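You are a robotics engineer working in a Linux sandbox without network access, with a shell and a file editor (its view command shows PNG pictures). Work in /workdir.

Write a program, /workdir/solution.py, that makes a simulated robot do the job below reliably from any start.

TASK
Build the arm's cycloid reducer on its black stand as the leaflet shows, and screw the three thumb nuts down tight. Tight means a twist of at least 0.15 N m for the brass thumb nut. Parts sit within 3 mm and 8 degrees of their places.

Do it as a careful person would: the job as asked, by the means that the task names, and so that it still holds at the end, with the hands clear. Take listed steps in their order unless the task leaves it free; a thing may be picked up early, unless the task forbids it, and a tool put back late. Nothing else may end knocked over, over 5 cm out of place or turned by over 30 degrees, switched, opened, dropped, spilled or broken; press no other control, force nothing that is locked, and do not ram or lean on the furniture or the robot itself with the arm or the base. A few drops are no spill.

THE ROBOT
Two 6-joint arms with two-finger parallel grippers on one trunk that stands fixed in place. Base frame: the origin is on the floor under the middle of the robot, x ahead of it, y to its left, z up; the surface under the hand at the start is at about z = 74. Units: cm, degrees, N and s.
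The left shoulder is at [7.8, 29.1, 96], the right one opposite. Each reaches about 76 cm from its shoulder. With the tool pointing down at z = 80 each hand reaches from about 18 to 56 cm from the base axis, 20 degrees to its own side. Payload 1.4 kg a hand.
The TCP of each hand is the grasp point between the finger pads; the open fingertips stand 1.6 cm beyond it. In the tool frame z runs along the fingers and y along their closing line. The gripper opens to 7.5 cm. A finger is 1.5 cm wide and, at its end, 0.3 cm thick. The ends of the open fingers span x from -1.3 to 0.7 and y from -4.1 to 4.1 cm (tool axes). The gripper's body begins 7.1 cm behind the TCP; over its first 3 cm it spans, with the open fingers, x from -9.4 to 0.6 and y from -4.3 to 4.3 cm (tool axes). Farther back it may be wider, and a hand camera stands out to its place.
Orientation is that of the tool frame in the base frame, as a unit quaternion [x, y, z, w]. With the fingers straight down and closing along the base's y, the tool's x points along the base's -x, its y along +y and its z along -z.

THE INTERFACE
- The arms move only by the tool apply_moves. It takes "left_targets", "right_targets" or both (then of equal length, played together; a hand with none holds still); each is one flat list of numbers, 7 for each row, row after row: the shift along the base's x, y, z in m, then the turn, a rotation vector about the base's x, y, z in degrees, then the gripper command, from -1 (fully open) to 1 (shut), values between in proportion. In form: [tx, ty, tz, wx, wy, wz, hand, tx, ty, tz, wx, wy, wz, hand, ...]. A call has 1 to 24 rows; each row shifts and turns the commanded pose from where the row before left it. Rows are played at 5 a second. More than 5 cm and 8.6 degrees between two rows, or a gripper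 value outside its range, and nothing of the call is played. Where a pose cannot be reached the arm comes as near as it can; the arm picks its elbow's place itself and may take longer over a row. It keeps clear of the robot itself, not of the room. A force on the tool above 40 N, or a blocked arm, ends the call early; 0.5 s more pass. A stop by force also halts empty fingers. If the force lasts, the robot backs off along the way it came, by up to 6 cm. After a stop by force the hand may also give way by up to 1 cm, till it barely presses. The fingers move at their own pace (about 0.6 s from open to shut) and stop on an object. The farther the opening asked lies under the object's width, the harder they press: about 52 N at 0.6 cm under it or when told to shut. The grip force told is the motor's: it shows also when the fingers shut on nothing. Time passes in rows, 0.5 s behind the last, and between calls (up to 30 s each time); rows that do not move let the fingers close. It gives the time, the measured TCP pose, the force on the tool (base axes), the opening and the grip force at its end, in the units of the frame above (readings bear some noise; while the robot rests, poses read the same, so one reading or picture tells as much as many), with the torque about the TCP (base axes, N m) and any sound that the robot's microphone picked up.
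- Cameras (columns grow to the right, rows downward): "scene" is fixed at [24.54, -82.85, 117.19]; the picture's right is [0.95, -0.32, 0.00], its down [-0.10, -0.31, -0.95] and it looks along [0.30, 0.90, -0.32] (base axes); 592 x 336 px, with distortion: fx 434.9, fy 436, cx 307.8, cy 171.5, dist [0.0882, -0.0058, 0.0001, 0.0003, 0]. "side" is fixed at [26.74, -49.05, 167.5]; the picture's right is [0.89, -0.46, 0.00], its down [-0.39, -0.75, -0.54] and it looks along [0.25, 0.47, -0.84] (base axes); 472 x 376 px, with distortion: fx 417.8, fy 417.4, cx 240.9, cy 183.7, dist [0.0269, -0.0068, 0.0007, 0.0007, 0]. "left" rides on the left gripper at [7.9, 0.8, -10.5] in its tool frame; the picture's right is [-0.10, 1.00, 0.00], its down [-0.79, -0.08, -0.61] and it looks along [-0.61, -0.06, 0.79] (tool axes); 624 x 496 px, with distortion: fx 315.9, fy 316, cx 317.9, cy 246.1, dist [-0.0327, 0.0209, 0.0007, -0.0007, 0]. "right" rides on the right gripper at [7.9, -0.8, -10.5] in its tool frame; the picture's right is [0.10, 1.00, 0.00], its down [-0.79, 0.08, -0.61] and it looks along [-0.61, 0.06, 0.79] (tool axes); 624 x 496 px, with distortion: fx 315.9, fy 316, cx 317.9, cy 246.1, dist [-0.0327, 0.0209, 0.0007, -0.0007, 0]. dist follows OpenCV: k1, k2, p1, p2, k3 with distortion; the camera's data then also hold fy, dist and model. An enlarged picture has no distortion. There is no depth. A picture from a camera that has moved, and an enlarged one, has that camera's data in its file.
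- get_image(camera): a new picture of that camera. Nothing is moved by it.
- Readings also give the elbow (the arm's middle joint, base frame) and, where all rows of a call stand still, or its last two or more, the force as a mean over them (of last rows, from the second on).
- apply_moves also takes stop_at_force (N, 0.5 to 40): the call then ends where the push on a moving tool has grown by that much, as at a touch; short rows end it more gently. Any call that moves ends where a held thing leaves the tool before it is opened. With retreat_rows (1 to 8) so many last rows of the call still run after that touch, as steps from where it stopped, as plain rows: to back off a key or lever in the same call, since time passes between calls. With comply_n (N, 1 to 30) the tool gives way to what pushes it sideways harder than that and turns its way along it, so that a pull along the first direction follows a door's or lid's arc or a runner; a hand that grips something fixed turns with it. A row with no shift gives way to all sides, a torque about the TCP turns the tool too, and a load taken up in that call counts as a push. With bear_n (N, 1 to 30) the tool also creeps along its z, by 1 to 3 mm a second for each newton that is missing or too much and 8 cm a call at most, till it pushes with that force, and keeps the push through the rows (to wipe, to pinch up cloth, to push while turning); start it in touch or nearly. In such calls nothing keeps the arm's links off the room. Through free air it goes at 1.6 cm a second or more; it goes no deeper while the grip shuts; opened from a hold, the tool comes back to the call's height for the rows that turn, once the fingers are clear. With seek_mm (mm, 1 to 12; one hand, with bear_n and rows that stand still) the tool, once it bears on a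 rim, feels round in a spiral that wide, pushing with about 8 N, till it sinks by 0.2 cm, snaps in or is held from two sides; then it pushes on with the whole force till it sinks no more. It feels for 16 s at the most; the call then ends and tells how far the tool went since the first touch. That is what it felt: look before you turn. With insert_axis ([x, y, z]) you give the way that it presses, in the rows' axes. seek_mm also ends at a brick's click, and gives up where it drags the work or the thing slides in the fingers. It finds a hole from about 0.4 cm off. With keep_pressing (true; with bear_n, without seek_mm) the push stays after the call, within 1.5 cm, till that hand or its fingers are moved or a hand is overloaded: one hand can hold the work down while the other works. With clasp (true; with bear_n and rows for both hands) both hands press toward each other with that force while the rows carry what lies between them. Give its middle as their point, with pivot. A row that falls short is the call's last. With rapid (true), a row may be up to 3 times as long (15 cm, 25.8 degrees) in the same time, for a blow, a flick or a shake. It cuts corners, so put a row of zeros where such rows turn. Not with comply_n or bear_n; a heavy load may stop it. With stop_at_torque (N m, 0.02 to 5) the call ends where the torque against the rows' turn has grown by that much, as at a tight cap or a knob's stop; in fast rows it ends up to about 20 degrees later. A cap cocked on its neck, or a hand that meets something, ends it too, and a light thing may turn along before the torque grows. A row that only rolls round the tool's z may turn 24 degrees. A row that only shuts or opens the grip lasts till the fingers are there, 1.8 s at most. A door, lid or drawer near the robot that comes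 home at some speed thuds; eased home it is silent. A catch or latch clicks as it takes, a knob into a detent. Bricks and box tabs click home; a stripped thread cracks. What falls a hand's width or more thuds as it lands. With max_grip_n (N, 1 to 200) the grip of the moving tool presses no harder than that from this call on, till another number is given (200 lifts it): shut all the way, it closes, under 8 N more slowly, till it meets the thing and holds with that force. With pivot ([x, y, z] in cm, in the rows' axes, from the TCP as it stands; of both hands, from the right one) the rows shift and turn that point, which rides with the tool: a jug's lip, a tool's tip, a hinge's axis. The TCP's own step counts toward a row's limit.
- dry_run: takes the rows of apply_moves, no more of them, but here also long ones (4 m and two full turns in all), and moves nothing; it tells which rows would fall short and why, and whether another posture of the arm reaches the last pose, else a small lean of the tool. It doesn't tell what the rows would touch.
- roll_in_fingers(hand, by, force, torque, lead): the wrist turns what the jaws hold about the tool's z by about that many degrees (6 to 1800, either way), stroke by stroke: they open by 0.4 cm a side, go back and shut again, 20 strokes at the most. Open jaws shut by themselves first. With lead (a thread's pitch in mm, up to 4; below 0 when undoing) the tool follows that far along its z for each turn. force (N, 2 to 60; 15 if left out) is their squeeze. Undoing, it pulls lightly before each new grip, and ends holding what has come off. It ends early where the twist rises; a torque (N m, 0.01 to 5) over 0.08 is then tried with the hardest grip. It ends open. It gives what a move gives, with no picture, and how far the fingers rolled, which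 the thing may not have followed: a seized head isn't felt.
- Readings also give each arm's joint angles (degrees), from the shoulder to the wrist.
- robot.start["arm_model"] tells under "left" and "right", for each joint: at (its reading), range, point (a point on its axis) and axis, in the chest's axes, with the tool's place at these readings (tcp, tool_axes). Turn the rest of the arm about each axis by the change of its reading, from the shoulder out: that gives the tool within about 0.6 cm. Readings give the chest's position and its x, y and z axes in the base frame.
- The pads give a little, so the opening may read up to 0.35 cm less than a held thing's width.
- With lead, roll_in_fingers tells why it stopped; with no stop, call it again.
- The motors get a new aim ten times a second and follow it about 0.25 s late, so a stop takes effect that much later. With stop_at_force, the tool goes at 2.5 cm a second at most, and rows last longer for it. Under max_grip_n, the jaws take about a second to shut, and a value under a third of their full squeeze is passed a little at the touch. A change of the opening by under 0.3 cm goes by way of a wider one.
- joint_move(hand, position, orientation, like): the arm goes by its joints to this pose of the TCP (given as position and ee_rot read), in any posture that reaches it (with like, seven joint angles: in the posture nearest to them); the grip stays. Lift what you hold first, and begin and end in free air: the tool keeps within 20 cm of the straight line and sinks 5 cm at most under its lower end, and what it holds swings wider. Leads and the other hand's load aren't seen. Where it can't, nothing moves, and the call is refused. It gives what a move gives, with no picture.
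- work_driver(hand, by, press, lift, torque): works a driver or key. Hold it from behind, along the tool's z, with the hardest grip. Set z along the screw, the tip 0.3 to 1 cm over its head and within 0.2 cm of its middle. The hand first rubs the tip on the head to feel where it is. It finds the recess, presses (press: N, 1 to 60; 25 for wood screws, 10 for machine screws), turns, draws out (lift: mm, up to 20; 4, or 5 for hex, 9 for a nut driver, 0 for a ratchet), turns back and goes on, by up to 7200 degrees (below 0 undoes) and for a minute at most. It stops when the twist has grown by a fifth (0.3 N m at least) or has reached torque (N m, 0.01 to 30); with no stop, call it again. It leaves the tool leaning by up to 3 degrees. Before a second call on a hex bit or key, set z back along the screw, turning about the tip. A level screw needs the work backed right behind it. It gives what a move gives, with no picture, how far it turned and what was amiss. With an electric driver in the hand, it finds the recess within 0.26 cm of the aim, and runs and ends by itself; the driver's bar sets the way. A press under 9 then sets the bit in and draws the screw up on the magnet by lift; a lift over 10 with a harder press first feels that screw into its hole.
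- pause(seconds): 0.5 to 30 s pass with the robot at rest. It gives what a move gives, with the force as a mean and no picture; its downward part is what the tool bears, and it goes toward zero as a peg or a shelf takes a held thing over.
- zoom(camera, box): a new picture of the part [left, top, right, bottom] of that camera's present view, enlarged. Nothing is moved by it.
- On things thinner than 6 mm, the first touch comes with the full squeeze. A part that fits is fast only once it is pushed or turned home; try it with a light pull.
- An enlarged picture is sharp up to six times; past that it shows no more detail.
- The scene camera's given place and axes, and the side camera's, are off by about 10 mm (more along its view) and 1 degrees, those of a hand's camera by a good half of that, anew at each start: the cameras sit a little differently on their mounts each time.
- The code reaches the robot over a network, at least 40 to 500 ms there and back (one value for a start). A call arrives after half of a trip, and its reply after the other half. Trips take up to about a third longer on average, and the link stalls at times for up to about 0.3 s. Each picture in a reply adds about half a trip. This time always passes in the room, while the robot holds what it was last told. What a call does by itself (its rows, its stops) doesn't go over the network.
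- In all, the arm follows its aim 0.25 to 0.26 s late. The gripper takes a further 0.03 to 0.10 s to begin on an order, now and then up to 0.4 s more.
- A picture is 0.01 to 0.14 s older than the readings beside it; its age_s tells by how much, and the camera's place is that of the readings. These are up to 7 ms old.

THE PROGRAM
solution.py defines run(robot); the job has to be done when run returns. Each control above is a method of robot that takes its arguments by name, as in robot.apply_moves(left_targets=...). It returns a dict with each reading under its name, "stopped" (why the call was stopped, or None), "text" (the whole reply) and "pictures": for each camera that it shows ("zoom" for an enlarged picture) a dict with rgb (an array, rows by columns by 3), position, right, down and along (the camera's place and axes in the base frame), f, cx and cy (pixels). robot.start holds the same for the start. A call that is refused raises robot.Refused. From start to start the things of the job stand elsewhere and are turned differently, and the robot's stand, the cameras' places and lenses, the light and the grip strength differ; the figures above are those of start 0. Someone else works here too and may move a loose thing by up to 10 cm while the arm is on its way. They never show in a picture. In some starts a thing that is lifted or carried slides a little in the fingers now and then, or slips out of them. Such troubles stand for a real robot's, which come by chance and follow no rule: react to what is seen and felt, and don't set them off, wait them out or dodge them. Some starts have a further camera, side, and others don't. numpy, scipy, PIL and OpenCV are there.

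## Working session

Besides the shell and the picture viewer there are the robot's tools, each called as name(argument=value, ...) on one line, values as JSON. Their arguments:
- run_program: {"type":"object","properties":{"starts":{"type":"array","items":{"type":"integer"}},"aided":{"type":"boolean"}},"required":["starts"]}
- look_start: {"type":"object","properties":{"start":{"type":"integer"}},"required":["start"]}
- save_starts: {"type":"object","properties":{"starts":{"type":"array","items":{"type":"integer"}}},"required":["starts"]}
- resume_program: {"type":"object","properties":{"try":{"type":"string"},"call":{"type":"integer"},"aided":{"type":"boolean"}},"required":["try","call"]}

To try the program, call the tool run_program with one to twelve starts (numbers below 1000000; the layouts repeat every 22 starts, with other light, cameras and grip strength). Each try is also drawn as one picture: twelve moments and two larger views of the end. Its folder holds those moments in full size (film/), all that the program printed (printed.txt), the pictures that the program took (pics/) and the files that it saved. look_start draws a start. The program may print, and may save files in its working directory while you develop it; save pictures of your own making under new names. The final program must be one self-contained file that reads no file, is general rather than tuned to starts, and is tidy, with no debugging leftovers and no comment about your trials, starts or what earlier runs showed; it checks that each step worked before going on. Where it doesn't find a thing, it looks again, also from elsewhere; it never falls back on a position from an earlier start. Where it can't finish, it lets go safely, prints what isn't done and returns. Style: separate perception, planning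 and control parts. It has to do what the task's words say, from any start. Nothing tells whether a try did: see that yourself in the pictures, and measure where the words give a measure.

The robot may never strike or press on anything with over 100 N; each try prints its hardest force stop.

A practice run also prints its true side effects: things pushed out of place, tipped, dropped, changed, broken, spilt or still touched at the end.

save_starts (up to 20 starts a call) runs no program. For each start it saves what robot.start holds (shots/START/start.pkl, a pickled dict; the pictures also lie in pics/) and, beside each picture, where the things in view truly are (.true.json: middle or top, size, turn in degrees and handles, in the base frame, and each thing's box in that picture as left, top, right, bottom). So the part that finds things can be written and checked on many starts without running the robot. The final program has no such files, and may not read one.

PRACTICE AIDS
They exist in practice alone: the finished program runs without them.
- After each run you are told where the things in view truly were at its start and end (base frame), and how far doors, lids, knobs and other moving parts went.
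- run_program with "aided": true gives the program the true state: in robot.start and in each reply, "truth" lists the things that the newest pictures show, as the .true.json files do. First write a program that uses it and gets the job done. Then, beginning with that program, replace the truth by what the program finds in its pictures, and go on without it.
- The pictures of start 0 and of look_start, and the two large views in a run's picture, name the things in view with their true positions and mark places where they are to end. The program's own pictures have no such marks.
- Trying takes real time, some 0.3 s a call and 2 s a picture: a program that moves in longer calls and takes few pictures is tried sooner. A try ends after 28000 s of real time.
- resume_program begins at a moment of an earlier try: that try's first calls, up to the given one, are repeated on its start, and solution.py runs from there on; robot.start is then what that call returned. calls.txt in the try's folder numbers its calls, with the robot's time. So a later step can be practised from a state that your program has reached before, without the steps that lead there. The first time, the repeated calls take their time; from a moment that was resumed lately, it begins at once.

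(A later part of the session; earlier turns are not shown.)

View /workdir/v/a.png

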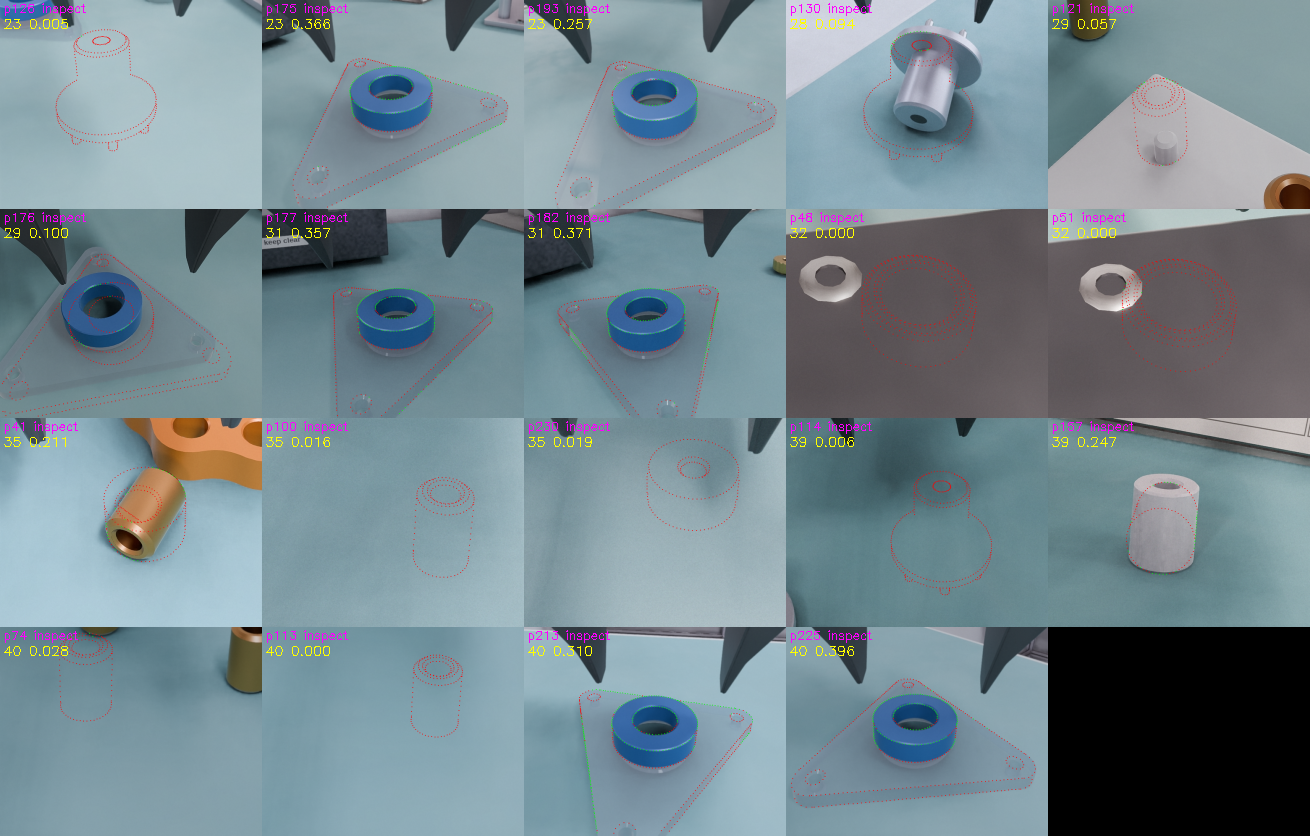

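```bash
cd /workdir; wc -l src/*; cat src/00_head.py src/10_geom.py src/20_body.py src/25_things.py
```

```text
    20 src/00_head.py
   160 src/10_geom.py
    97 src/20_body.py
   175 src/25_things.py
   196 src/30_vision.py
    71 src/34_calibration.py
   356 src/36_detect.py
   384 src/40_plan.py
   214 src/50_arm.py
   252 src/55_scout.py
   304 src/60_job.py
  2229 total
"""Assembles the cycloid reducer on its stand and tightens the three thumb nuts.

The file has five parts: geometry, models of the things, perception, planning and control;
the job itself comes last. Lengths are in cm, angles in radians, poses are 4 x 4 matrices.
"""
import itertools

import cv2
import numpy as np
from scipy.optimize import least_squares
from scipy.spatial import ConvexHull
from scipy.spatial.transform import Rotation

cv2.setNumThreads(1)


class Setback(Exception):
    """A step did not work; another attempt may."""


# ======================================================================================
# Geometry
# ======================================================================================

DEG = np.pi / 180
EX, EY, EZ = np.eye(3)
HANDS = ("left", "right")


def turn(vector):
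    """Rotation matrix of a rotation vector."""
    return cv2.Rodrigues(np.asarray(vector, float))[0]


def turn_vector(matrix):
    return Rotation.from_matrix(matrix[:3, :3]).as_rotvec()


def pose(rotation=None, place=(0, 0, 0)):
    result = np.eye(4)
    if rotation is not None:
        result[:3, :3] = rotation
    result[:3, 3] = place
    return result


def upright(place, yaw=0.0):
    return pose(turn(EZ * yaw), place)


def inverse(frame):
    return pose(frame[:3, :3].T, -frame[:3, :3].T @ frame[:3, 3])


def carry(frame, points):
    """Points given in a frame, expressed in that frame's parent."""
    return np.asarray(points, float) @ frame[:3, :3].T + frame[:3, 3]


def shifted(frame, shift):
    return pose(frame[:3, :3], frame[:3, 3] + shift)


def nudged(frame, step):
    """The frame after a shift (step[:3]) and a turn (step[3:]) in its own axes."""
    return frame @ pose(turn(step[3:]), step[:3])


def difference(frame, other):
    """The step that nudges the frame onto the other."""
    relative = inverse(frame) @ other
    return np.r_[relative[:3, 3], turn_vector(relative)]


def between(first, last, share):
    return nudged(first, difference(first, last) * share)


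def length(vectors):
    return np.linalg.norm(vectors, axis=-1)


def unit(vectors):
    return vectors / np.maximum(length(vectors), 1e-9)[..., None]


def heading(vector):
    return np.arctan2(vector[1], vector[0])


def toward(angle):
    return np.stack([np.cos(angle), np.sin(angle), np.zeros_like(angle)], -1)


def wrap(angle, period=2 * np.pi):
    return (angle + period / 2) % period - period / 2


def lean(frame):
    """Angle between the frame's z axis and its parent's."""
    return np.arccos(np.clip(frame[2, 2], -1, 1))


def hand_axes(yaw, tilt, roll=0.0):
    """Tool orientation with the fingers tilted from straight down toward the heading yaw."""
    return turn(EZ * yaw) @ turn(-EY * tilt) @ np.diag([-1.0, 1.0, -1.0]) @ turn(EZ * roll)


class Kinematics:
    """One arm. Its joints are: base turn, shoulder, elbow, wrist pitch, wrist yaw and roll."""

    AXES = np.array([EZ, EY, EY, EY, EZ, EX])
    LINKS = np.array([[2, 0, 0], [0, 0, 26.4], [24.5, 0, 6], [7.4, 0, 0], [0, 0, 0], [16.63, 0, -4.4]])
    TOOL = np.array([[0.0, 0, 1], [0, 1, 0], [-1, 0, 0]])

    def __init__(self, hand):
        self.side = 1 if hand == "left" else -1
        self.base = np.array([6.0, 30.0 * self.side, 96.0])
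        self.limits = DEG * np.array([[-145, 145], [-88, 118], [-76, 85], [-88, 88], [-88, 88], [-118, 118]])
        along = unit(np.array([-0.609, -0.06 * self.side, 0.791]))
        right = unit(np.cross(along, EZ))
        self.mount = pose(np.c_[right, np.cross(along, right), along], [7.94, 0.78 * self.side, -10.46])

    def from_reading(self, angles):
        turn_, shoulder, _, elbow, pitch, yaw, roll = angles
        return DEG * np.array([-self.side * turn_, shoulder, elbow - 90, pitch,
                               self.side * (yaw - 90), -self.side * roll])

    def chain(self, joints):
        """Each joint's place and axis, and the tool's pose."""
        rotation, place = np.eye(3), self.base
        places, axes = np.empty((6, 3)), np.empty((6, 3))
        for index in range(6):
            places[index], axes[index] = place, rotation @ self.AXES[index]
            rotation = rotation @ turn(self.AXES[index] * joints[index])
            place = place + rotation @ self.LINKS[index]
        return places, axes, pose(rotation @ self.TOOL, place)

    def forward(self, joints):
        return self.chain(joints)[2]

    def jacobian(self, joints, point):
        """How a point that rides with the tool, and the tool's orientation, move with each joint."""
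        places, axes, _ = self.chain(joints)
        return np.r_[np.cross(axes, point - places).T, axes.T]

    def load(self, joints):
        """Roughly the torque in N m that the arm's weight puts on each joint."""
        places, axes, tool = self.chain(joints)
        centres = np.array([places[1:3].mean(0), places[2:4].mean(0), places[4], carry(tool, [-4.4, 0, -10])])
        weights = np.array([0.137, 0.098, 0.078, 0.078])[:, None] * (np.arange(6) < np.c_[[2, 3, 4, 6]])
        levers = centres[:, None] - places
        return (weights * (levers[..., 0] * axes[:, 1] - levers[..., 1] * axes[:, 0])).sum(0)

    def solve(self, tool):
        """Joint angles for tool poses (one or an array of them); NaN where out of reach."""
        axes = tool[..., :3, :3] @ self.TOOL.T
        wrist = tool[..., :3, 3] - axes @ self.LINKS[5] - self.base
        base = np.arctan2(wrist[..., 1], wrist[..., 0])
        cos, sin = np.cos(base)[..., None], np.sin(base)[..., None]
        ahead = cos * axes[..., 0, :] + sin * axes[..., 1, :]
        across = cos * axes[..., 1, :] - sin * axes[..., 0, :]
        pitch = np.arctan2(-axes[..., 2, 0], ahead[..., 0])
        yaw = np.arcsin(np.clip(across[..., 0], -1, 1))
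        roll = np.arctan2(-across[..., 2], across[..., 1])
        out = length(wrist[..., :2]) - self.LINKS[0, 0] - self.LINKS[3, 0] * np.cos(pitch)
        up = wrist[..., 2] + self.LINKS[3, 0] * np.sin(pitch)
        upper, lower, span = length(self.LINKS[1]), length(self.LINKS[2]), np.hypot(out, up)
        with np.errstate(invalid="ignore"):
            bend = np.arccos((span ** 2 - upper ** 2 - lower ** 2) / (2 * upper * lower))
        shoulder = np.arctan2(out, up) - np.arctan2(lower * np.sin(bend), upper + lower * np.cos(bend))
        elbow = bend - np.arctan2(self.LINKS[2, 0], self.LINKS[2, 2])
        return np.stack([base, shoulder, elbow, pitch - shoulder - elbow, yaw, roll], -1)

    def room(self, joints):
        """The smallest angle that any joint has left to its limit; negative if there is none."""
        left = np.minimum(joints - self.limits[:, 0], self.limits[:, 1] - joints)
        return np.nan_to_num(left, nan=-1.0).min(-1)


# ======================================================================================
# Models of the things
# ======================================================================================

class Shape:
    """What a thing looks like (edges) and what room it takes (upright tubes, convex blocks)."""

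    def __init__(self, step=0.1):
        self.step = step
        self.points, self.tangents, self.bright = np.zeros((3, 0, 3))
        self.walls = np.zeros((0, 4))
        self.tubes = np.zeros((0, 6))
        self.blocks = []

    def curve(self, points, tangents, bright=0.0):
        """Edge samples; bright points to the brighter side where that is known."""
        self.points = np.vstack([self.points, points])
        self.tangents = np.vstack([self.tangents, np.broadcast_to(tangents, points.shape)])
        self.bright = np.vstack([self.bright, np.broadcast_to(bright, points.shape)])
        return self

    def ring(self, radius, height, at=(0, 0), outside=0, count=None):
        """A level circular edge; outside is 1 if it is brighter outside, -1 if inside."""
        count = count or max(12, int(2 * np.pi * radius / self.step))
        outward = toward((np.arange(count) + 0.5) * 2 * np.pi / count)
        return self.curve([at[0], at[1], height] + radius * outward, np.cross(EZ, outward), outside * outward)

    def line(self, start, end, bright=0.0, count=None):
        start, end = np.asarray(start, float), np.asarray(end, float)
        count = count or max(2, int(length(end - start) / self.step))
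        shares = (np.arange(count)[:, None] + 0.5) / count
        return self.curve(start + shares * (end - start), unit(end - start), bright)

    def tube(self, inner, outer, low, high, at=(0, 0)):
        self.tubes = np.vstack([self.tubes, [at[0], at[1], inner, outer, low, high]])
        return self

    def wall(self, radius, low, high, at=(0, 0), count=None):
        """The two straight outlines of an upright cylinder."""
        count = count or max(2, int((high - low) / self.step))
        heights = low + (np.arange(count) + 0.5) / count * (high - low)
        self.walls = np.vstack([self.walls] + [[at[0], at[1], z, side * radius] for z in heights for side in (1, -1)])
        return self

    def block(self, corners):
        self.blocks.append(np.unique(ConvexHull(corners).equations.round(6), axis=0))
        return self

    def add(self, other, frame=np.eye(4), edges=True):
        """Takes in another shape that stands upright at the given pose."""
        def moved(rows):
            return np.c_[rows[:, :2] @ frame[:2, :2].T + frame[:2, 3], rows[:, 2:]]

        if edges:
            self.curve(carry(frame, other.points), other.tangents @ frame[:3, :3].T, other.bright @ frame[:3, :3].T)
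            self.walls = np.vstack([self.walls, moved(other.walls) + [0, 0, frame[2, 3], 0]])
        self.tubes = np.vstack([self.tubes, moved(other.tubes) + [0, 0, 0, 0, frame[2, 3], frame[2, 3]]])
        self.blocks += [planes @ inverse(frame) for planes in other.blocks]
        return self

    def edges(self, eye):
        """Points, tangents and bright sides of all edges for an eye given in the thing's frame."""
        if not len(self.walls):
            return self.points, self.tangents, self.bright
        centres, radii = self.walls[:, :3], self.walls[:, 3]
        sight = eye[:2] - centres[:, :2]
        spread = np.sign(radii) * np.arccos(np.minimum(np.abs(radii) / length(sight), 1))
        outline = centres + np.abs(radii)[:, None] * toward(heading(sight.T) + spread)
        return (np.vstack([self.points, outline]), np.vstack([self.tangents, np.tile(EZ, (len(radii), 1))]),
                np.vstack([self.bright, np.zeros_like(outline)]))

    def hides(self, points, eye, margin):
        """Which of the points this thing, grown by the margin, hides from the eye."""
        rays = eye - points
        rays[np.abs(rays) < 1e-9] = 1e-9
        hidden = np.zeros(len(points), bool)
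        if len(self.tubes):
            x, y, inner, outer, low, high = self.tubes.T[:, :, None]
            ends = np.stack([low - margin - points[:, 2], high + margin - points[:, 2]]) / rays[:, 2]
            enter, leave = np.maximum(ends.min(0), 0), np.minimum(ends.max(0), 1)
            dx, dy = points[:, 0] - x, points[:, 1] - y
            nearest = np.clip(-(dx * rays[:, 0] + dy * rays[:, 1]) / (rays[:, :2] ** 2).sum(1), enter, leave)
            radii = [np.hypot(dx + at * rays[:, 0], dy + at * rays[:, 1]) for at in (nearest, enter, leave)]
            hidden = ((enter < leave) & (radii[0] < outer + margin)
                      & (np.maximum(radii[1], radii[2]) > inner - margin)).any(0)
        for planes in self.blocks:
            rate = rays @ planes[:, :3].T + 1e-12
            crossing = -(points @ planes[:, :3].T + planes[:, 3] - margin) / rate
            enter = np.where(rate < 0, crossing, 0).max(1).clip(0)
            hidden |= enter < np.where(rate > 0, crossing, 1).min(1)
        return hidden


def box_corners(low, high):
    return np.array(list(itertools.product(*zip(low, high))), float)


TABLE = 74.0
PLATE_HEIGHT = 6.2
TRAY_HEIGHT = 1.0
BEAM = np.array([[-8, -43.2, 80.3], [16.5, 43.2, 86.1]])  # the bar that carries the arms
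TRUNK = np.array([[-20, -36, 86], [14, 36, 140]])
ECCENTRICITY = 0.2
PINS = 3.4 * toward(np.arange(8) * np.pi / 4)
STUDS = 6.2 * toward(np.arange(3) * 2 * np.pi / 3)
PIN_TOP, SHAFT_TOP, SPIGOT_TOP, STUD_TOP = 1.2, 0.98, 2.3, 4.0
THREAD_START, THREAD_END, PITCH = 3.3, 2.7, 0.1  # heights of a nut's underside, and its way per turn


def stand_shape():
    """Origin: the middle of the plate's top. The x axis points at the stud that faces an edge."""
    shape = Shape(0.15)
    for at in PINS:
        shape.ring(0.3, 1.066, at, -1, 14).ring(0.183, 1.21, at, 0, 10).ring(0.3, 0, at, 1, 10)
        shape.wall(0.3, 0.1, 0.9, at, 3).tube(0, 0.3, 0, 1.066, at).tube(0, 0.183, 0, 1.21, at)
    for at in STUDS:
        shape.wall(0.3, 2.7, 3.7, at, 6).ring(0.2, 4.01, at, 0, 10).ring(0.3, 2.72, at, 0, 12)
        shape.tube(0, 0.3, 0, 3.89, at)
    shape.ring(0.255, 2.2, outside=-1, count=14).ring(0.155, SPIGOT_TOP, count=10)
    shape.tube(0, 0.255, 0, 2.2).tube(0, 0.155, 0, SPIGOT_TOP)
    for outward in toward(np.arange(4) * np.pi / 2):
        along = np.cross(EZ, outward)
        corner, middle = 6.6 * (outward + along), 7.786 * outward - 0.135 * EZ
        shape.ring(0.449, 0.016, corner, -1, 20).ring(0.197, 0.016, corner, 1, 12)
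        shape.line(middle - 7 * along, middle + 7 * along, outward, 25)
    return shape.block(box_corners([-7.7, -7.7, -0.8], [7.7, 7.7, -0.1]))


def shaft_shape():
    """The motor's shaft; its flat faces -x."""
    arc = toward(np.linspace(-2.2, 2.2, 24))
    shape = Shape(0.03).curve(0.39 * arc + SHAFT_TOP * EZ, np.cross(EZ, arc), -arc)
    shape.line([-0.27, -0.28, SHAFT_TOP], [-0.27, 0.28, SHAFT_TOP], EX, 24)
    return shape.tube(0, 0.255, 0, 2.25)


def sleeve(radius, bore, height, chamfer, countersink):
    shape = Shape(max(0.08, radius / 12))
    shape.tube(bore, radius, chamfer, height - max(chamfer, countersink))
    shape.tube(bore + countersink, radius - chamfer, 0, height).wall(radius, 0.15, height - 0.15, count=10)
    shape.ring(radius, height - chamfer).ring(radius - chamfer, height).ring(radius, chamfer)
    return shape.ring(bore + countersink, height).ring(bore, height - countersink)


def bearing_shape(radius, bore, height, seal):
    shape = sleeve(radius, bore, height, 0.082, 0.094)
    return shape.ring(seal[0], height + 0.006, outside=-1).ring(seal[1], height + 0.006, outside=1)


def cam_shapes():
    core = Shape(0.08).ring(0.85, 1).ring(0.85, 0).wall(0.85, 0.1, 0.9).tube(0, 0.85, 0, 0.9).tube(0.7, 0.85, 0, 1)
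    hole, flat = (-ECCENTRICITY, 0), -ECCENTRICITY - 0.283
    marks = Shape(0.07).ring(0.48, 1, hole).ring(0.417, 0.937, hole)
    return core, marks.line([flat, -0.27, 0.96], [flat, 0.27, 0.96], count=14)


def disc_shape():
    angles = (np.arange(140) + 0.5) * 2 * np.pi / 140
    outward = unit(3.4 * toward(angles) + 8 * ECCENTRICITY * toward(8 * angles))
    outline = 3.4 * toward(angles) + ECCENTRICITY * toward(8 * angles) - 0.63 * outward
    shape = Shape(0.14).curve(outline + EZ, np.cross(EZ, outward)).curve(outline, np.cross(EZ, outward))
    shape.ring(1.323, 0.95).ring(1.374, 1).tube(1.323, 2.56, 0, 0.93)
    for lobe in toward(np.arange(7) * 2 * np.pi / 7):
        shape.ring(0.437, 0.95, 2.004 * lobe).ring(0.489, 1, 2.004 * lobe).tube(0, 0.85, 0, 0.93, 2.11 * lobe)
    return shape


def flange_shapes():
    core = Shape(0.14).ring(2.4, 0.735).ring(2.4, 1.135).ring(1.252, 4.177).ring(1.129, 4.3)
    core.ring(0.394, 4.3, outside=1, count=40).wall(1.252, 2.6, 4.0)
    core.tube(0, 2.4, 0.735, 1.135).tube(0, 1.252, 1.1, 4.177).tube(0, 1.129, 1.1, 4.3)
    marks = Shape()
    for at in 2.0 * toward(np.arange(7) * 2 * np.pi / 7):
        marks.wall(0.2, 0.08, 0.65, at, 6).ring(0.2, 0.06, at).tube(0, 0.2, 0.06, 0.735, at)
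    return core, marks


def cover_shapes():
    core = Shape(0.17).ring(2.6, 0.8).ring(2.6, 2.05).ring(1.37, 2.05).wall(2.6, 0.9, 2.0).tube(1.37, 2.6, 0.8, 2.05)
    marks, corners = Shape(0.2), []
    for stud, following in zip(STUDS, np.roll(STUDS, -1, 0)):
        arc, outward = toward(heading(stud) + np.linspace(-1, 1, 9) * np.pi / 3), 1.09 * unit(stud + following)
        for level in (0 * EZ, 0.8 * EZ):
            marks.line(stud + outward + level, following + outward + level)
            marks.curve(stud + 1.09 * arc + level, np.cross(EZ, arc))
            corners.extend(stud + 1.09 * arc[::2] + level)
        marks.ring(0.47, 0.8, stud)
        for share in (0.2, 0.55, 0.8, 1):
            marks.tube(0, 4.15 - 3.1 * share, 0, 0.8, share * stud)
    return core, marks.block(corners)


def nut_shape():
    shape = Shape(0.1).ring(1.147, 1.4).ring(1.166, 0.35).wall(1.183, 0.47, 1.23).ring(0.79, 0)
    shape.ring(0.407, 1.4, count=30).ring(0.33, 1.285, count=30)
    return shape.tube(0.33, 1.166, 0.35, 1.285).tube(0.407, 1.147, 0.35, 1.4).tube(0.33, 0.79, 0, 0.35)


class Kind:
    """A sort of part. Its frame lies in the middle of its underside.

    shapes: the round core, and the marks that tell how it is turned. fold: the order of its symmetry,
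    0 if it is round. grip: the width between the fingers and the height of their tips. face: the
    colour of its top, and the radii between which that colour lies.
    """

    def __init__(self, name, count, radius, height, shapes, fold, grip, face):
        self.name, self.count, self.radius, self.height, self.fold = name, count, radius, height, fold
        self.width, self.grip_height = grip
        self.colour, *self.face = face
        core, marks = shapes if isinstance(shapes, tuple) else (shapes, None)
        self.core = core
        self.shape = Shape().add(core).add(marks or Shape())
        self.marks = marks and marks.add(core, edges=False)
        self.size = np.hypot(2 * radius, height)


CAM = Kind("eccentric cam", 1, 0.85, 1.0, cam_shapes(), 1, (1.7, 0.2), ("warm", 0.5, 0.85))
SMALL_BEARING = Kind("small red bearing", 1, 1.3, 1.0, bearing_shape(1.3, 0.867, 1.004, (1.027, 1.167)),
                     0, (2.6, 0.2), ("warm", 1.027, 1.167))
DISC = Kind("lobed disc", 1, 2.97, 1.0, disc_shape(), 7, (5.75, 0.2), ("warm", 1.33, 2.6))
ROLLER = Kind("bronze roller", 8, 0.6, 1.8, sleeve(0.6, 0.318, 1.805, 0.112, 0.07),
              0, (1.2, 0.85), ("warm", 0.33, 0.6))
FLANGE = Kind("output flange", 1, 2.4, 4.3, flange_shapes(), 7, (2.5, 2.2), ("white", 0.394, 1.2))
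LARGE_BEARING = Kind("large black bearing", 1, 2.1, 1.1, bearing_shape(2.1, 1.271, 1.107, (1.576, 1.847)),
                     0, (4.2, 0.25), ("dark", 1.576, 1.847))
SPACER = Kind("white spacer", 3, 0.8, 1.9, sleeve(0.8, 0.327, 1.905, 0.054, 0.087),
              0, (1.6, 0.5), ("white", 0.33, 0.8))
COVER = Kind("cover", 1, 7.3, 2.1, cover_shapes(), 3, (5.2, 1.0), ("blue", 1.37, 2.6))
NUT = Kind("brass thumb nut", 3, 1.2, 1.4, nut_shape(), 0, (2.4, 0.35), ("warm", 0.36, 1.16))
KINDS = (CAM, SMALL_BEARING, DISC, ROLLER, FLANGE, LARGE_BEARING, SPACER, COVER, NUT)
GEAR = (CAM, SMALL_BEARING, DISC)

FINGERTIP = np.array([[0.65, 0, 1.6], [-0.63, 0, 1.6]])
FINGER_SECTIONS = np.array([[1.6, -0.63, 0.3], [-1.15, -3.0, 0.78], [-5.0, -7.2, 2.36]])  # z, back x, thickness
LENS = 315.9, np.array([317.9, 246.1]), np.array([624, 496])


def finger_shape(gap):
    """Both fingers in the tool's frame."""
    shape = Shape()
    corners = np.array([[0.65, 0.011, 1.6], [-0.627, 0, 1.59], [-2.632, 0.029, -0.8], [-4.234, 0.176, -2.4],
                        [0.596, 0.18, 1.502], [0.547, 0.27, 1.6], [0.538, 0.759, -1.147], [0.524, 2.356, -5.0]])
    sections = [box_corners([back, 0, z], [0.68, thickness, z]) for z, back, thickness in FINGER_SECTIONS]
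    for side in (1, -1):
        def placed(points):
            return (points + EY * gap / 2) * [1, side, 1]

        front, back, waist, root, tip, *outer = placed(corners)
        shape.line(front, back, -side * EY, 12).line(back, waist, -side * EY, 20).line(waist, root, -side * EY, 12)
        shape.line(tip - 0.06 * EY, tip + 0.06 * EY, EZ, 6)
        shape.line(*outer[:2], side * EY, 24).line(*outer[1:], side * EY, 30)
        shape.block(placed(np.vstack(sections[:2]))).block(placed(np.vstack(sections[1:])))
    return shape.block(box_corners([-9.4, -5.5, -12], [0.6, 5.5, -5]))


def hand_points(gap, mount):
    """Points on the hand's skin in the tool's frame, and the berth that each of them needs."""
    points = []
    for z in (1.6, 1.2, 0.7, 0.1, -0.5, -1.15, -2.0, -3.0, -4.0, -5.0):
        back, thickness = (np.interp(-z, -FINGER_SECTIONS[:, 0], FINGER_SECTIONS[:, k]) for k in (1, 2))
        across = np.linspace(back, 0.68, 3 if z > 1 else 5)
        section = [(x, thickness) for x in across] + [(back, 0), (0.68, 0)]
        points += [(x, side * (gap / 2 + y), z, 0.15 + 0.05 * (1.6 - z)) for x, y in section for side in (1, -1)]
    body = itertools.product((-9.4, -4.4, 0.6), np.linspace(-5, 5, 5), (-5.5, -10))
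    wrist = [[-4.4, 0, z] + 3.5 * outward for z in (-14, -19) for outward in toward(np.arange(6) * np.pi / 3)]
    camera = carry(mount, list(itertools.product((-1.2, 1.2), (-0.3, 1.2), (-2.7, -1.5, -0.3))))
    stalk = np.linspace(camera.mean(0), [0, 0, -12], 6)
    points += [(*point, 0.6) for point in (*body, *wrist, *camera, *stalk)]
    return np.array(points)[:, :3], np.array(points)[:, 3]
```

```bash
cd /workdir; cat src/30_vision.py src/34_calibration.py
```

```text
# ======================================================================================
# Perception
# ======================================================================================

BLOOM = 0.0055  # a part looks nearer than it is by this share of its distance


class View:
    """An undistorted picture with its camera's lens and pose."""

    def __init__(self, picture, camera):
        self.rgb = np.ascontiguousarray(picture["rgb"], np.uint8)
        self.focus = float(picture["f"])
        self.centre = np.array([picture["cx"], picture["cy"]], float)
        self.size = np.array(self.rgb.shape[1::-1])
        self.camera = camera
        self.smooth = cv2.GaussianBlur(self.rgb.astype(np.float32), (0, 0), 0.6)
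        self._grain = {}

    @property
    def eye(self):
        return self.camera[:3, 3]

    def pixels(self, local):
        """Pixels of points given in the camera's frame."""
        return local[..., :2] / np.maximum(local[..., 2:], 1e-3) * self.focus + self.centre

    def project(self, points):
        return self.pixels(carry(inverse(self.camera), points))

    def shows(self, pixels, border=3):
        return ((pixels >= border) & (pixels < self.size - 1 - border)).all(-1)

    def sees(self, points, others):
        """Which points are in the picture and not behind one of the other things (shape, pose)."""
        seen = self.shows(self.project(points))
        for shape, frame in others:
            seen[seen] = ~shape.hides(carry(inverse(frame), points[seen]), carry(inverse(frame), self.eye), 0.1)
        return seen

    def rays(self, pixels):
        flat = (np.asarray(pixels, float) - self.centre) / self.focus
        return np.concatenate([flat, np.ones_like(flat[..., :1])], -1) @ self.camera[:3, :3].T

    def on_level(self, pixels, height):
        rays = self.rays(pixels)
        return self.eye + rays * (height - self.eye[2]) / np.minimum(rays[..., 2:], -1e-3)

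    def colours(self, pixels):
        grid = np.asarray(pixels, np.float32)
        rows = grid.reshape(len(grid), -1, 2)
        found = cv2.remap(self.smooth, rows, None, cv2.INTER_LINEAR, borderMode=cv2.BORDER_REPLICATE)
        return found.reshape(grid.shape[:-1] + (3,))

    def grain(self, shrink):
        """The edge directions in a shrunk copy of the picture."""
        if shrink not in self._grain:
            width, height = self.size // shrink
            whole = self.smooth[:height * shrink, :width * shrink]
            self._grain[shrink] = edge_directions(cv2.resize(whole, (width, height), interpolation=cv2.INTER_AREA))
        return self._grain[shrink]


def edge_directions(colours):
    """Edge directions as double-angle vectors of length up to one."""
    gx, gy = cv2.Scharr(colours, -1, 1, 0) / 32, cv2.Scharr(colours, -1, 0, 1) / 32
    xx, yy, xy = (cv2.transform(a * b, np.ones((1, 3))) for a, b in ((gx, gx), (gy, gy), (gx, gy)))
    total = xx + yy + 7.0 ** 2
    return cv2.GaussianBlur(np.dstack([(xx - yy) / total, 2 * xy / total]), (0, 0), 0.6)


class Outline:
    """The edges of a shape at a pose that a view should show, given what stands in the way."""

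    def __init__(self, view, shape, frame, others=(), border=3):
        points, tangents, bright = shape.edges(carry(inverse(frame), view.eye))
        self.relative = inverse(view.camera) @ frame
        pixels = view.pixels(carry(self.relative, points))
        index = np.nonzero(view.shows(pixels, border))[0]
        index = index[~shape.hides(points[index], carry(inverse(frame), view.eye), -0.012)]
        for other, where in others:
            back = inverse(where)
            index = index[~other.hides(carry(back @ frame, points[index]), carry(back, view.eye), 0.04)]
        self.index, self.points, self.pixels = index, points[index], pixels[index]
        along = unit(view.pixels(carry(self.relative, self.points + 0.01 * tangents[index])) - self.pixels)
        self.normals = along[:, ::-1] * [1, -1]
        brighter = view.pixels(carry(self.relative, self.points + 0.01 * bright[index])) - self.pixels
        self.signs = np.sign((brighter * self.normals).sum(1).round(6))

    def crossings(self, view, reach, keep=5):
        """Offsets along each normal at which the picture has an edge, and a weight for each."""
        offsets = np.arange(-reach - 1.5, reach + 1.75, 0.5)
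        grid = self.pixels[:, None] + offsets[:, None] * self.normals[:, None]
        along = (self.normals[:, ::-1] * [1, -1])[:, None]
        profile = sum(view.colours(grid + side * along) for side in (-1, 0, 1)) / 3
        slope = profile[:, 2:] - profile[:, :-2]
        slope = (slope[:, :-2] + 2 * slope[:, 1:-1] + slope[:, 2:]) / 4
        strength = length(slope) * (slope.sum(2) * self.signs[:, None] >= 0)
        before, here, after = strength[:, :-2], strength[:, 1:-1], strength[:, 2:]
        peaks = np.where((here > before) & (here >= after) & (here > 2.5), here, 0)
        places = offsets[3:-3] + 0.25 * (after - before) / np.maximum(2 * here - before - after, 1e-6)
        best = np.argsort(-peaks, 1)[:, :keep]
        peaks, places = np.take_along_axis(peaks, best, 1), np.take_along_axis(places, best, 1)
        return np.where(peaks > 0, places, 0), peaks ** 2 / (peaks ** 2 + 9.0 ** 2)


class Fit:
    """A thing's pose as found in a picture. support is the share of its edges that were seen."""

    def __init__(self, frame, support=0.0, count=0, spread=None):
        self.frame, self.support, self.count = frame, support, count
        self.spread = np.eye(6) if spread is None else spread


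def leeway(shift, tilt, yaw):
    """Covariance of a pose in its own axes, from standard deviations."""
    deviations = np.r_[np.broadcast_to(shift, 3), np.broadcast_to(tilt, 2), yaw]
    return np.diag(np.maximum(deviations, 1e-5) ** 2)


def search(view, shape, frames, radius, others=(), shrink=2, keep=1):
    """Slides the outline of each pose over the picture; gives the best (score, pose) pairs."""
    reach = int(radius / shrink) + 1
    grain = cv2.copyMakeBorder(view.grain(shrink), *[reach + 1] * 4, cv2.BORDER_CONSTANT, value=0)
    found = []
    for frame in frames:
        outline = Outline(view, shape, frame, others)
        if len(outline.points) < 12:
            continue
        cells = np.round((outline.pixels + 0.5) / shrink - 0.5).astype(int)
        low, high = cells.min(0), cells.max(0) + 1
        template = np.zeros((high[1] - low[1], high[0] - low[0], 2), np.float32)
        x, y = outline.normals.T
        np.add.at(template, (cells[:, 1] - low[1], cells[:, 0] - low[0]), np.c_[x * x - y * y, 2 * x * y])
        window = grain[low[1] + 1:high[1] + 2 * reach + 1, low[0] + 1:high[0] + 2 * reach + 1]
        _, score, _, at = cv2.minMaxLoc(cv2.matchTemplate(window, template, cv2.TM_CCORR))
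        depth = carry(outline.relative, outline.points.mean(0))[2]
        shift = view.camera[:3, :2] @ (np.array(at) - reach) * shrink * depth / view.focus
        found.append((score / len(cells), shifted(frame, shift)))
    return sorted(found, key=lambda pair: -pair[0])[:keep]


def refine(view, shape, frame, spread, others=(), expected=None, reaches=(6, 3)):
    """Fits a pose to the picture's edges. spread is its covariance about the expected pose."""
    expected = frame if expected is None else expected
    prior = np.linalg.inv(spread)
    for reach in reaches:
        outline = Outline(view, shape, frame, others)
        if len(outline.points) < 12:
            return Fit(frame)
        offsets, strengths = outline.crossings(view, reach)
        rows = np.arange(len(offsets))
        for width in np.geomspace(reach / 2, max(reach / 6, 0.55), 5):
            relative = inverse(view.camera) @ frame
            local = carry(relative, outline.points)
            misses = offsets - ((view.pixels(local) - outline.pixels) * outline.normals).sum(1)[:, None]
            weights = strengths * np.exp(-0.5 * (misses / width) ** 2)
            chosen = weights.argmax(1)
            weight, miss = weights[rows, chosen], misses[rows, chosen]
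            pull = np.c_[outline.normals, -(outline.normals * local[:, :2]).sum(1) / local[:, 2]]
            pull = (pull * view.focus / local[:, 2:]) @ relative[:3, :3]
            jacobian = np.c_[pull, np.cross(outline.points, pull)]
            information = jacobian.T @ (weight[:, None] * jacobian) + prior
            step = np.linalg.solve(information, jacobian.T @ (weight * miss) - prior @ difference(expected, frame))
            frame = nudged(frame, step)
    support = (strengths * np.exp(-0.5 * (misses / 0.7) ** 2)).max(1).mean()
    return Fit(frame, support, len(rows), np.linalg.inv(information))


def at_depths(view, frame, offsets):
    """Copies of a pose moved along the line of sight."""
    sight = unit(frame[:3, 3] - view.eye)
    return [shifted(frame, sight * offset) for offset in offsets]


def locate(view, shape, frames, radius, spread, others=(), shrink=2, keep=2):
    """The best fit near any of the given poses; radius is how far off they may be, in pixels."""
    fits = [refine(view, shape, frame, spread, others, reaches=(3 * shrink, 3))
            for _, frame in search(view, shape, frames, radius, others, shrink, keep)]
    return max(fits, key=lambda fit: fit.support, default=Fit(frames[0]))


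def best_turns(view, marks, frame, period, others=(), keep=2):
    """Copies of a pose turned about its axis so that the marks fall on edges, the best first."""
    step, scores = 2 * DEG, []
    frames = [frame @ upright((0, 0, 0), yaw) for yaw in np.arange(-period / 2, period / 2, step)]
    width = max(1.0, 0.5 * step * length(marks.points[:, :2]).max() * view.focus / length(frame[:3, 3] - view.eye))
    for turned in frames:
        outline = Outline(view, marks, turned, others)
        offsets, strengths = outline.crossings(view, np.ceil(2 * width)) if len(outline.points) else np.zeros((2, 1, 1))
        scores.append((strengths * np.exp(-0.5 * (offsets / width) ** 2)).max(1).sum() / (len(offsets) + 3))
    scores = np.array(scores)
    peaks = (scores >= np.roll(scores, 1)) & (scores >= np.roll(scores, -1))
    return [frames[index] for index in np.argsort(-scores * peaks)[:keep]]


class ArmModel:
    """Where an arm's fingers and camera truly are at given motor angles.

    errors: an offset for each joint, its give under load, and a last small step of the tool.
    """

    SPREAD = np.r_[[3 * DEG] * 6, DEG * np.array([0, 0.1, 0.15, 0.8, 0.8, 0.8]), [0.15] * 3, [0.6 * DEG] * 3]
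    STRAIGHTEST = -61 * DEG  # past this angle of the elbow the arm is unsteady

    def __init__(self, hand):
        self.kinematics = Kinematics(hand)
        self.mount = self.kinematics.mount
        self.errors = np.zeros(len(self.SPREAD))

    def tool(self, joints):
        bent = joints + self.errors[:6] + self.errors[6:12] * self.kinematics.load(joints)
        return nudged(self.kinematics.forward(bent), self.errors[12:])

    def camera(self, joints):
        return self.tool(joints) @ self.mount

    def jacobian(self, joints, point):
        return self.kinematics.jacobian(joints + self.errors[:6], point)

    def rough_joints(self, tools):
        """Motor angles for one pose or an array of them, leaving out the give under load."""
        return self.kinematics.solve(tools @ inverse(nudged(np.eye(4), self.errors[12:]))) - self.errors[:6]

    def joints(self, tool):
        """Motor angles for a pose, drawn in by a little where the elbow would be all but straight."""
        tools = np.tile(tool, (20, 1, 1))
        tools[:, :2, 3] += np.outer(np.arange(20) * 0.05, unit((self.kinematics.base - tool[:3, 3])[:2]))
        options = self.rough_joints(tools)
        rough = options[np.argmax(options[:, 2] > self.STRAIGHTEST)]
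        return rough - self.errors[6:12] * self.kinematics.load(np.nan_to_num(rough))

    def fit_mount(self, picture, gap):
        """Finds from the fingers in its picture how the camera sits on the hand."""
        view = View(picture, self.kinematics.mount)
        guesses = at_depths(view, np.eye(4), np.arange(-2.5, 2.6, 0.25))
        fit = locate(view, finger_shape(gap), guesses, 70, leeway(0.6, 0.01, 0.01), keep=3)
        if fit.support > 0.6:
            self.mount = inverse(fit.frame) @ view.camera
        note("mount", fit.support, difference(self.kinematics.mount, self.mount))  #dev
        return fit.support > 0.6


def calibrate(sightings, stand):
    """Fits the arms' errors to sightings (model, motor angles, stand seen from the camera).

    Gives the stand's pose that goes with them.
    """
    models = list(dict.fromkeys(model for model, _, _ in sightings))

    def apply(values):
        for model, errors in zip(models, np.split(values[4:], len(models))):
            model.errors = errors * ArmModel.SPREAD
        place = np.r_[stand[:2, 3] + 5 * values[:2], TABLE + PLATE_HEIGHT + 0.02 * values[2]]
        return upright(place, heading(stand[:, 0]) + 0.3 * values[3])

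    def misfit(values):
        frame = apply(values)
        misses = np.array([difference(frame, model.camera(joints) @ seen) for model, joints, seen in sightings])
        misses /= [0.1, 0.1, 0.06, 0.003, 0.003, 0.003]
        return np.r_[(misses / (1 + (misses / 4) ** 2) ** 0.25).ravel(), values]

    result = least_squares(misfit, np.zeros(4 + len(models) * len(ArmModel.SPREAD)), max_nfev=25, ftol=1e-3)
    note("calibration", len(sightings), result.fun[:6 * len(sightings)].reshape(-1, 6).std(0), [apply(result.x)[:3, 3]] + [m.errors / np.r_[[DEG] * 12, 1, 1, 1, [DEG] * 3] for m in models])  #dev
    return apply(result.x)
```

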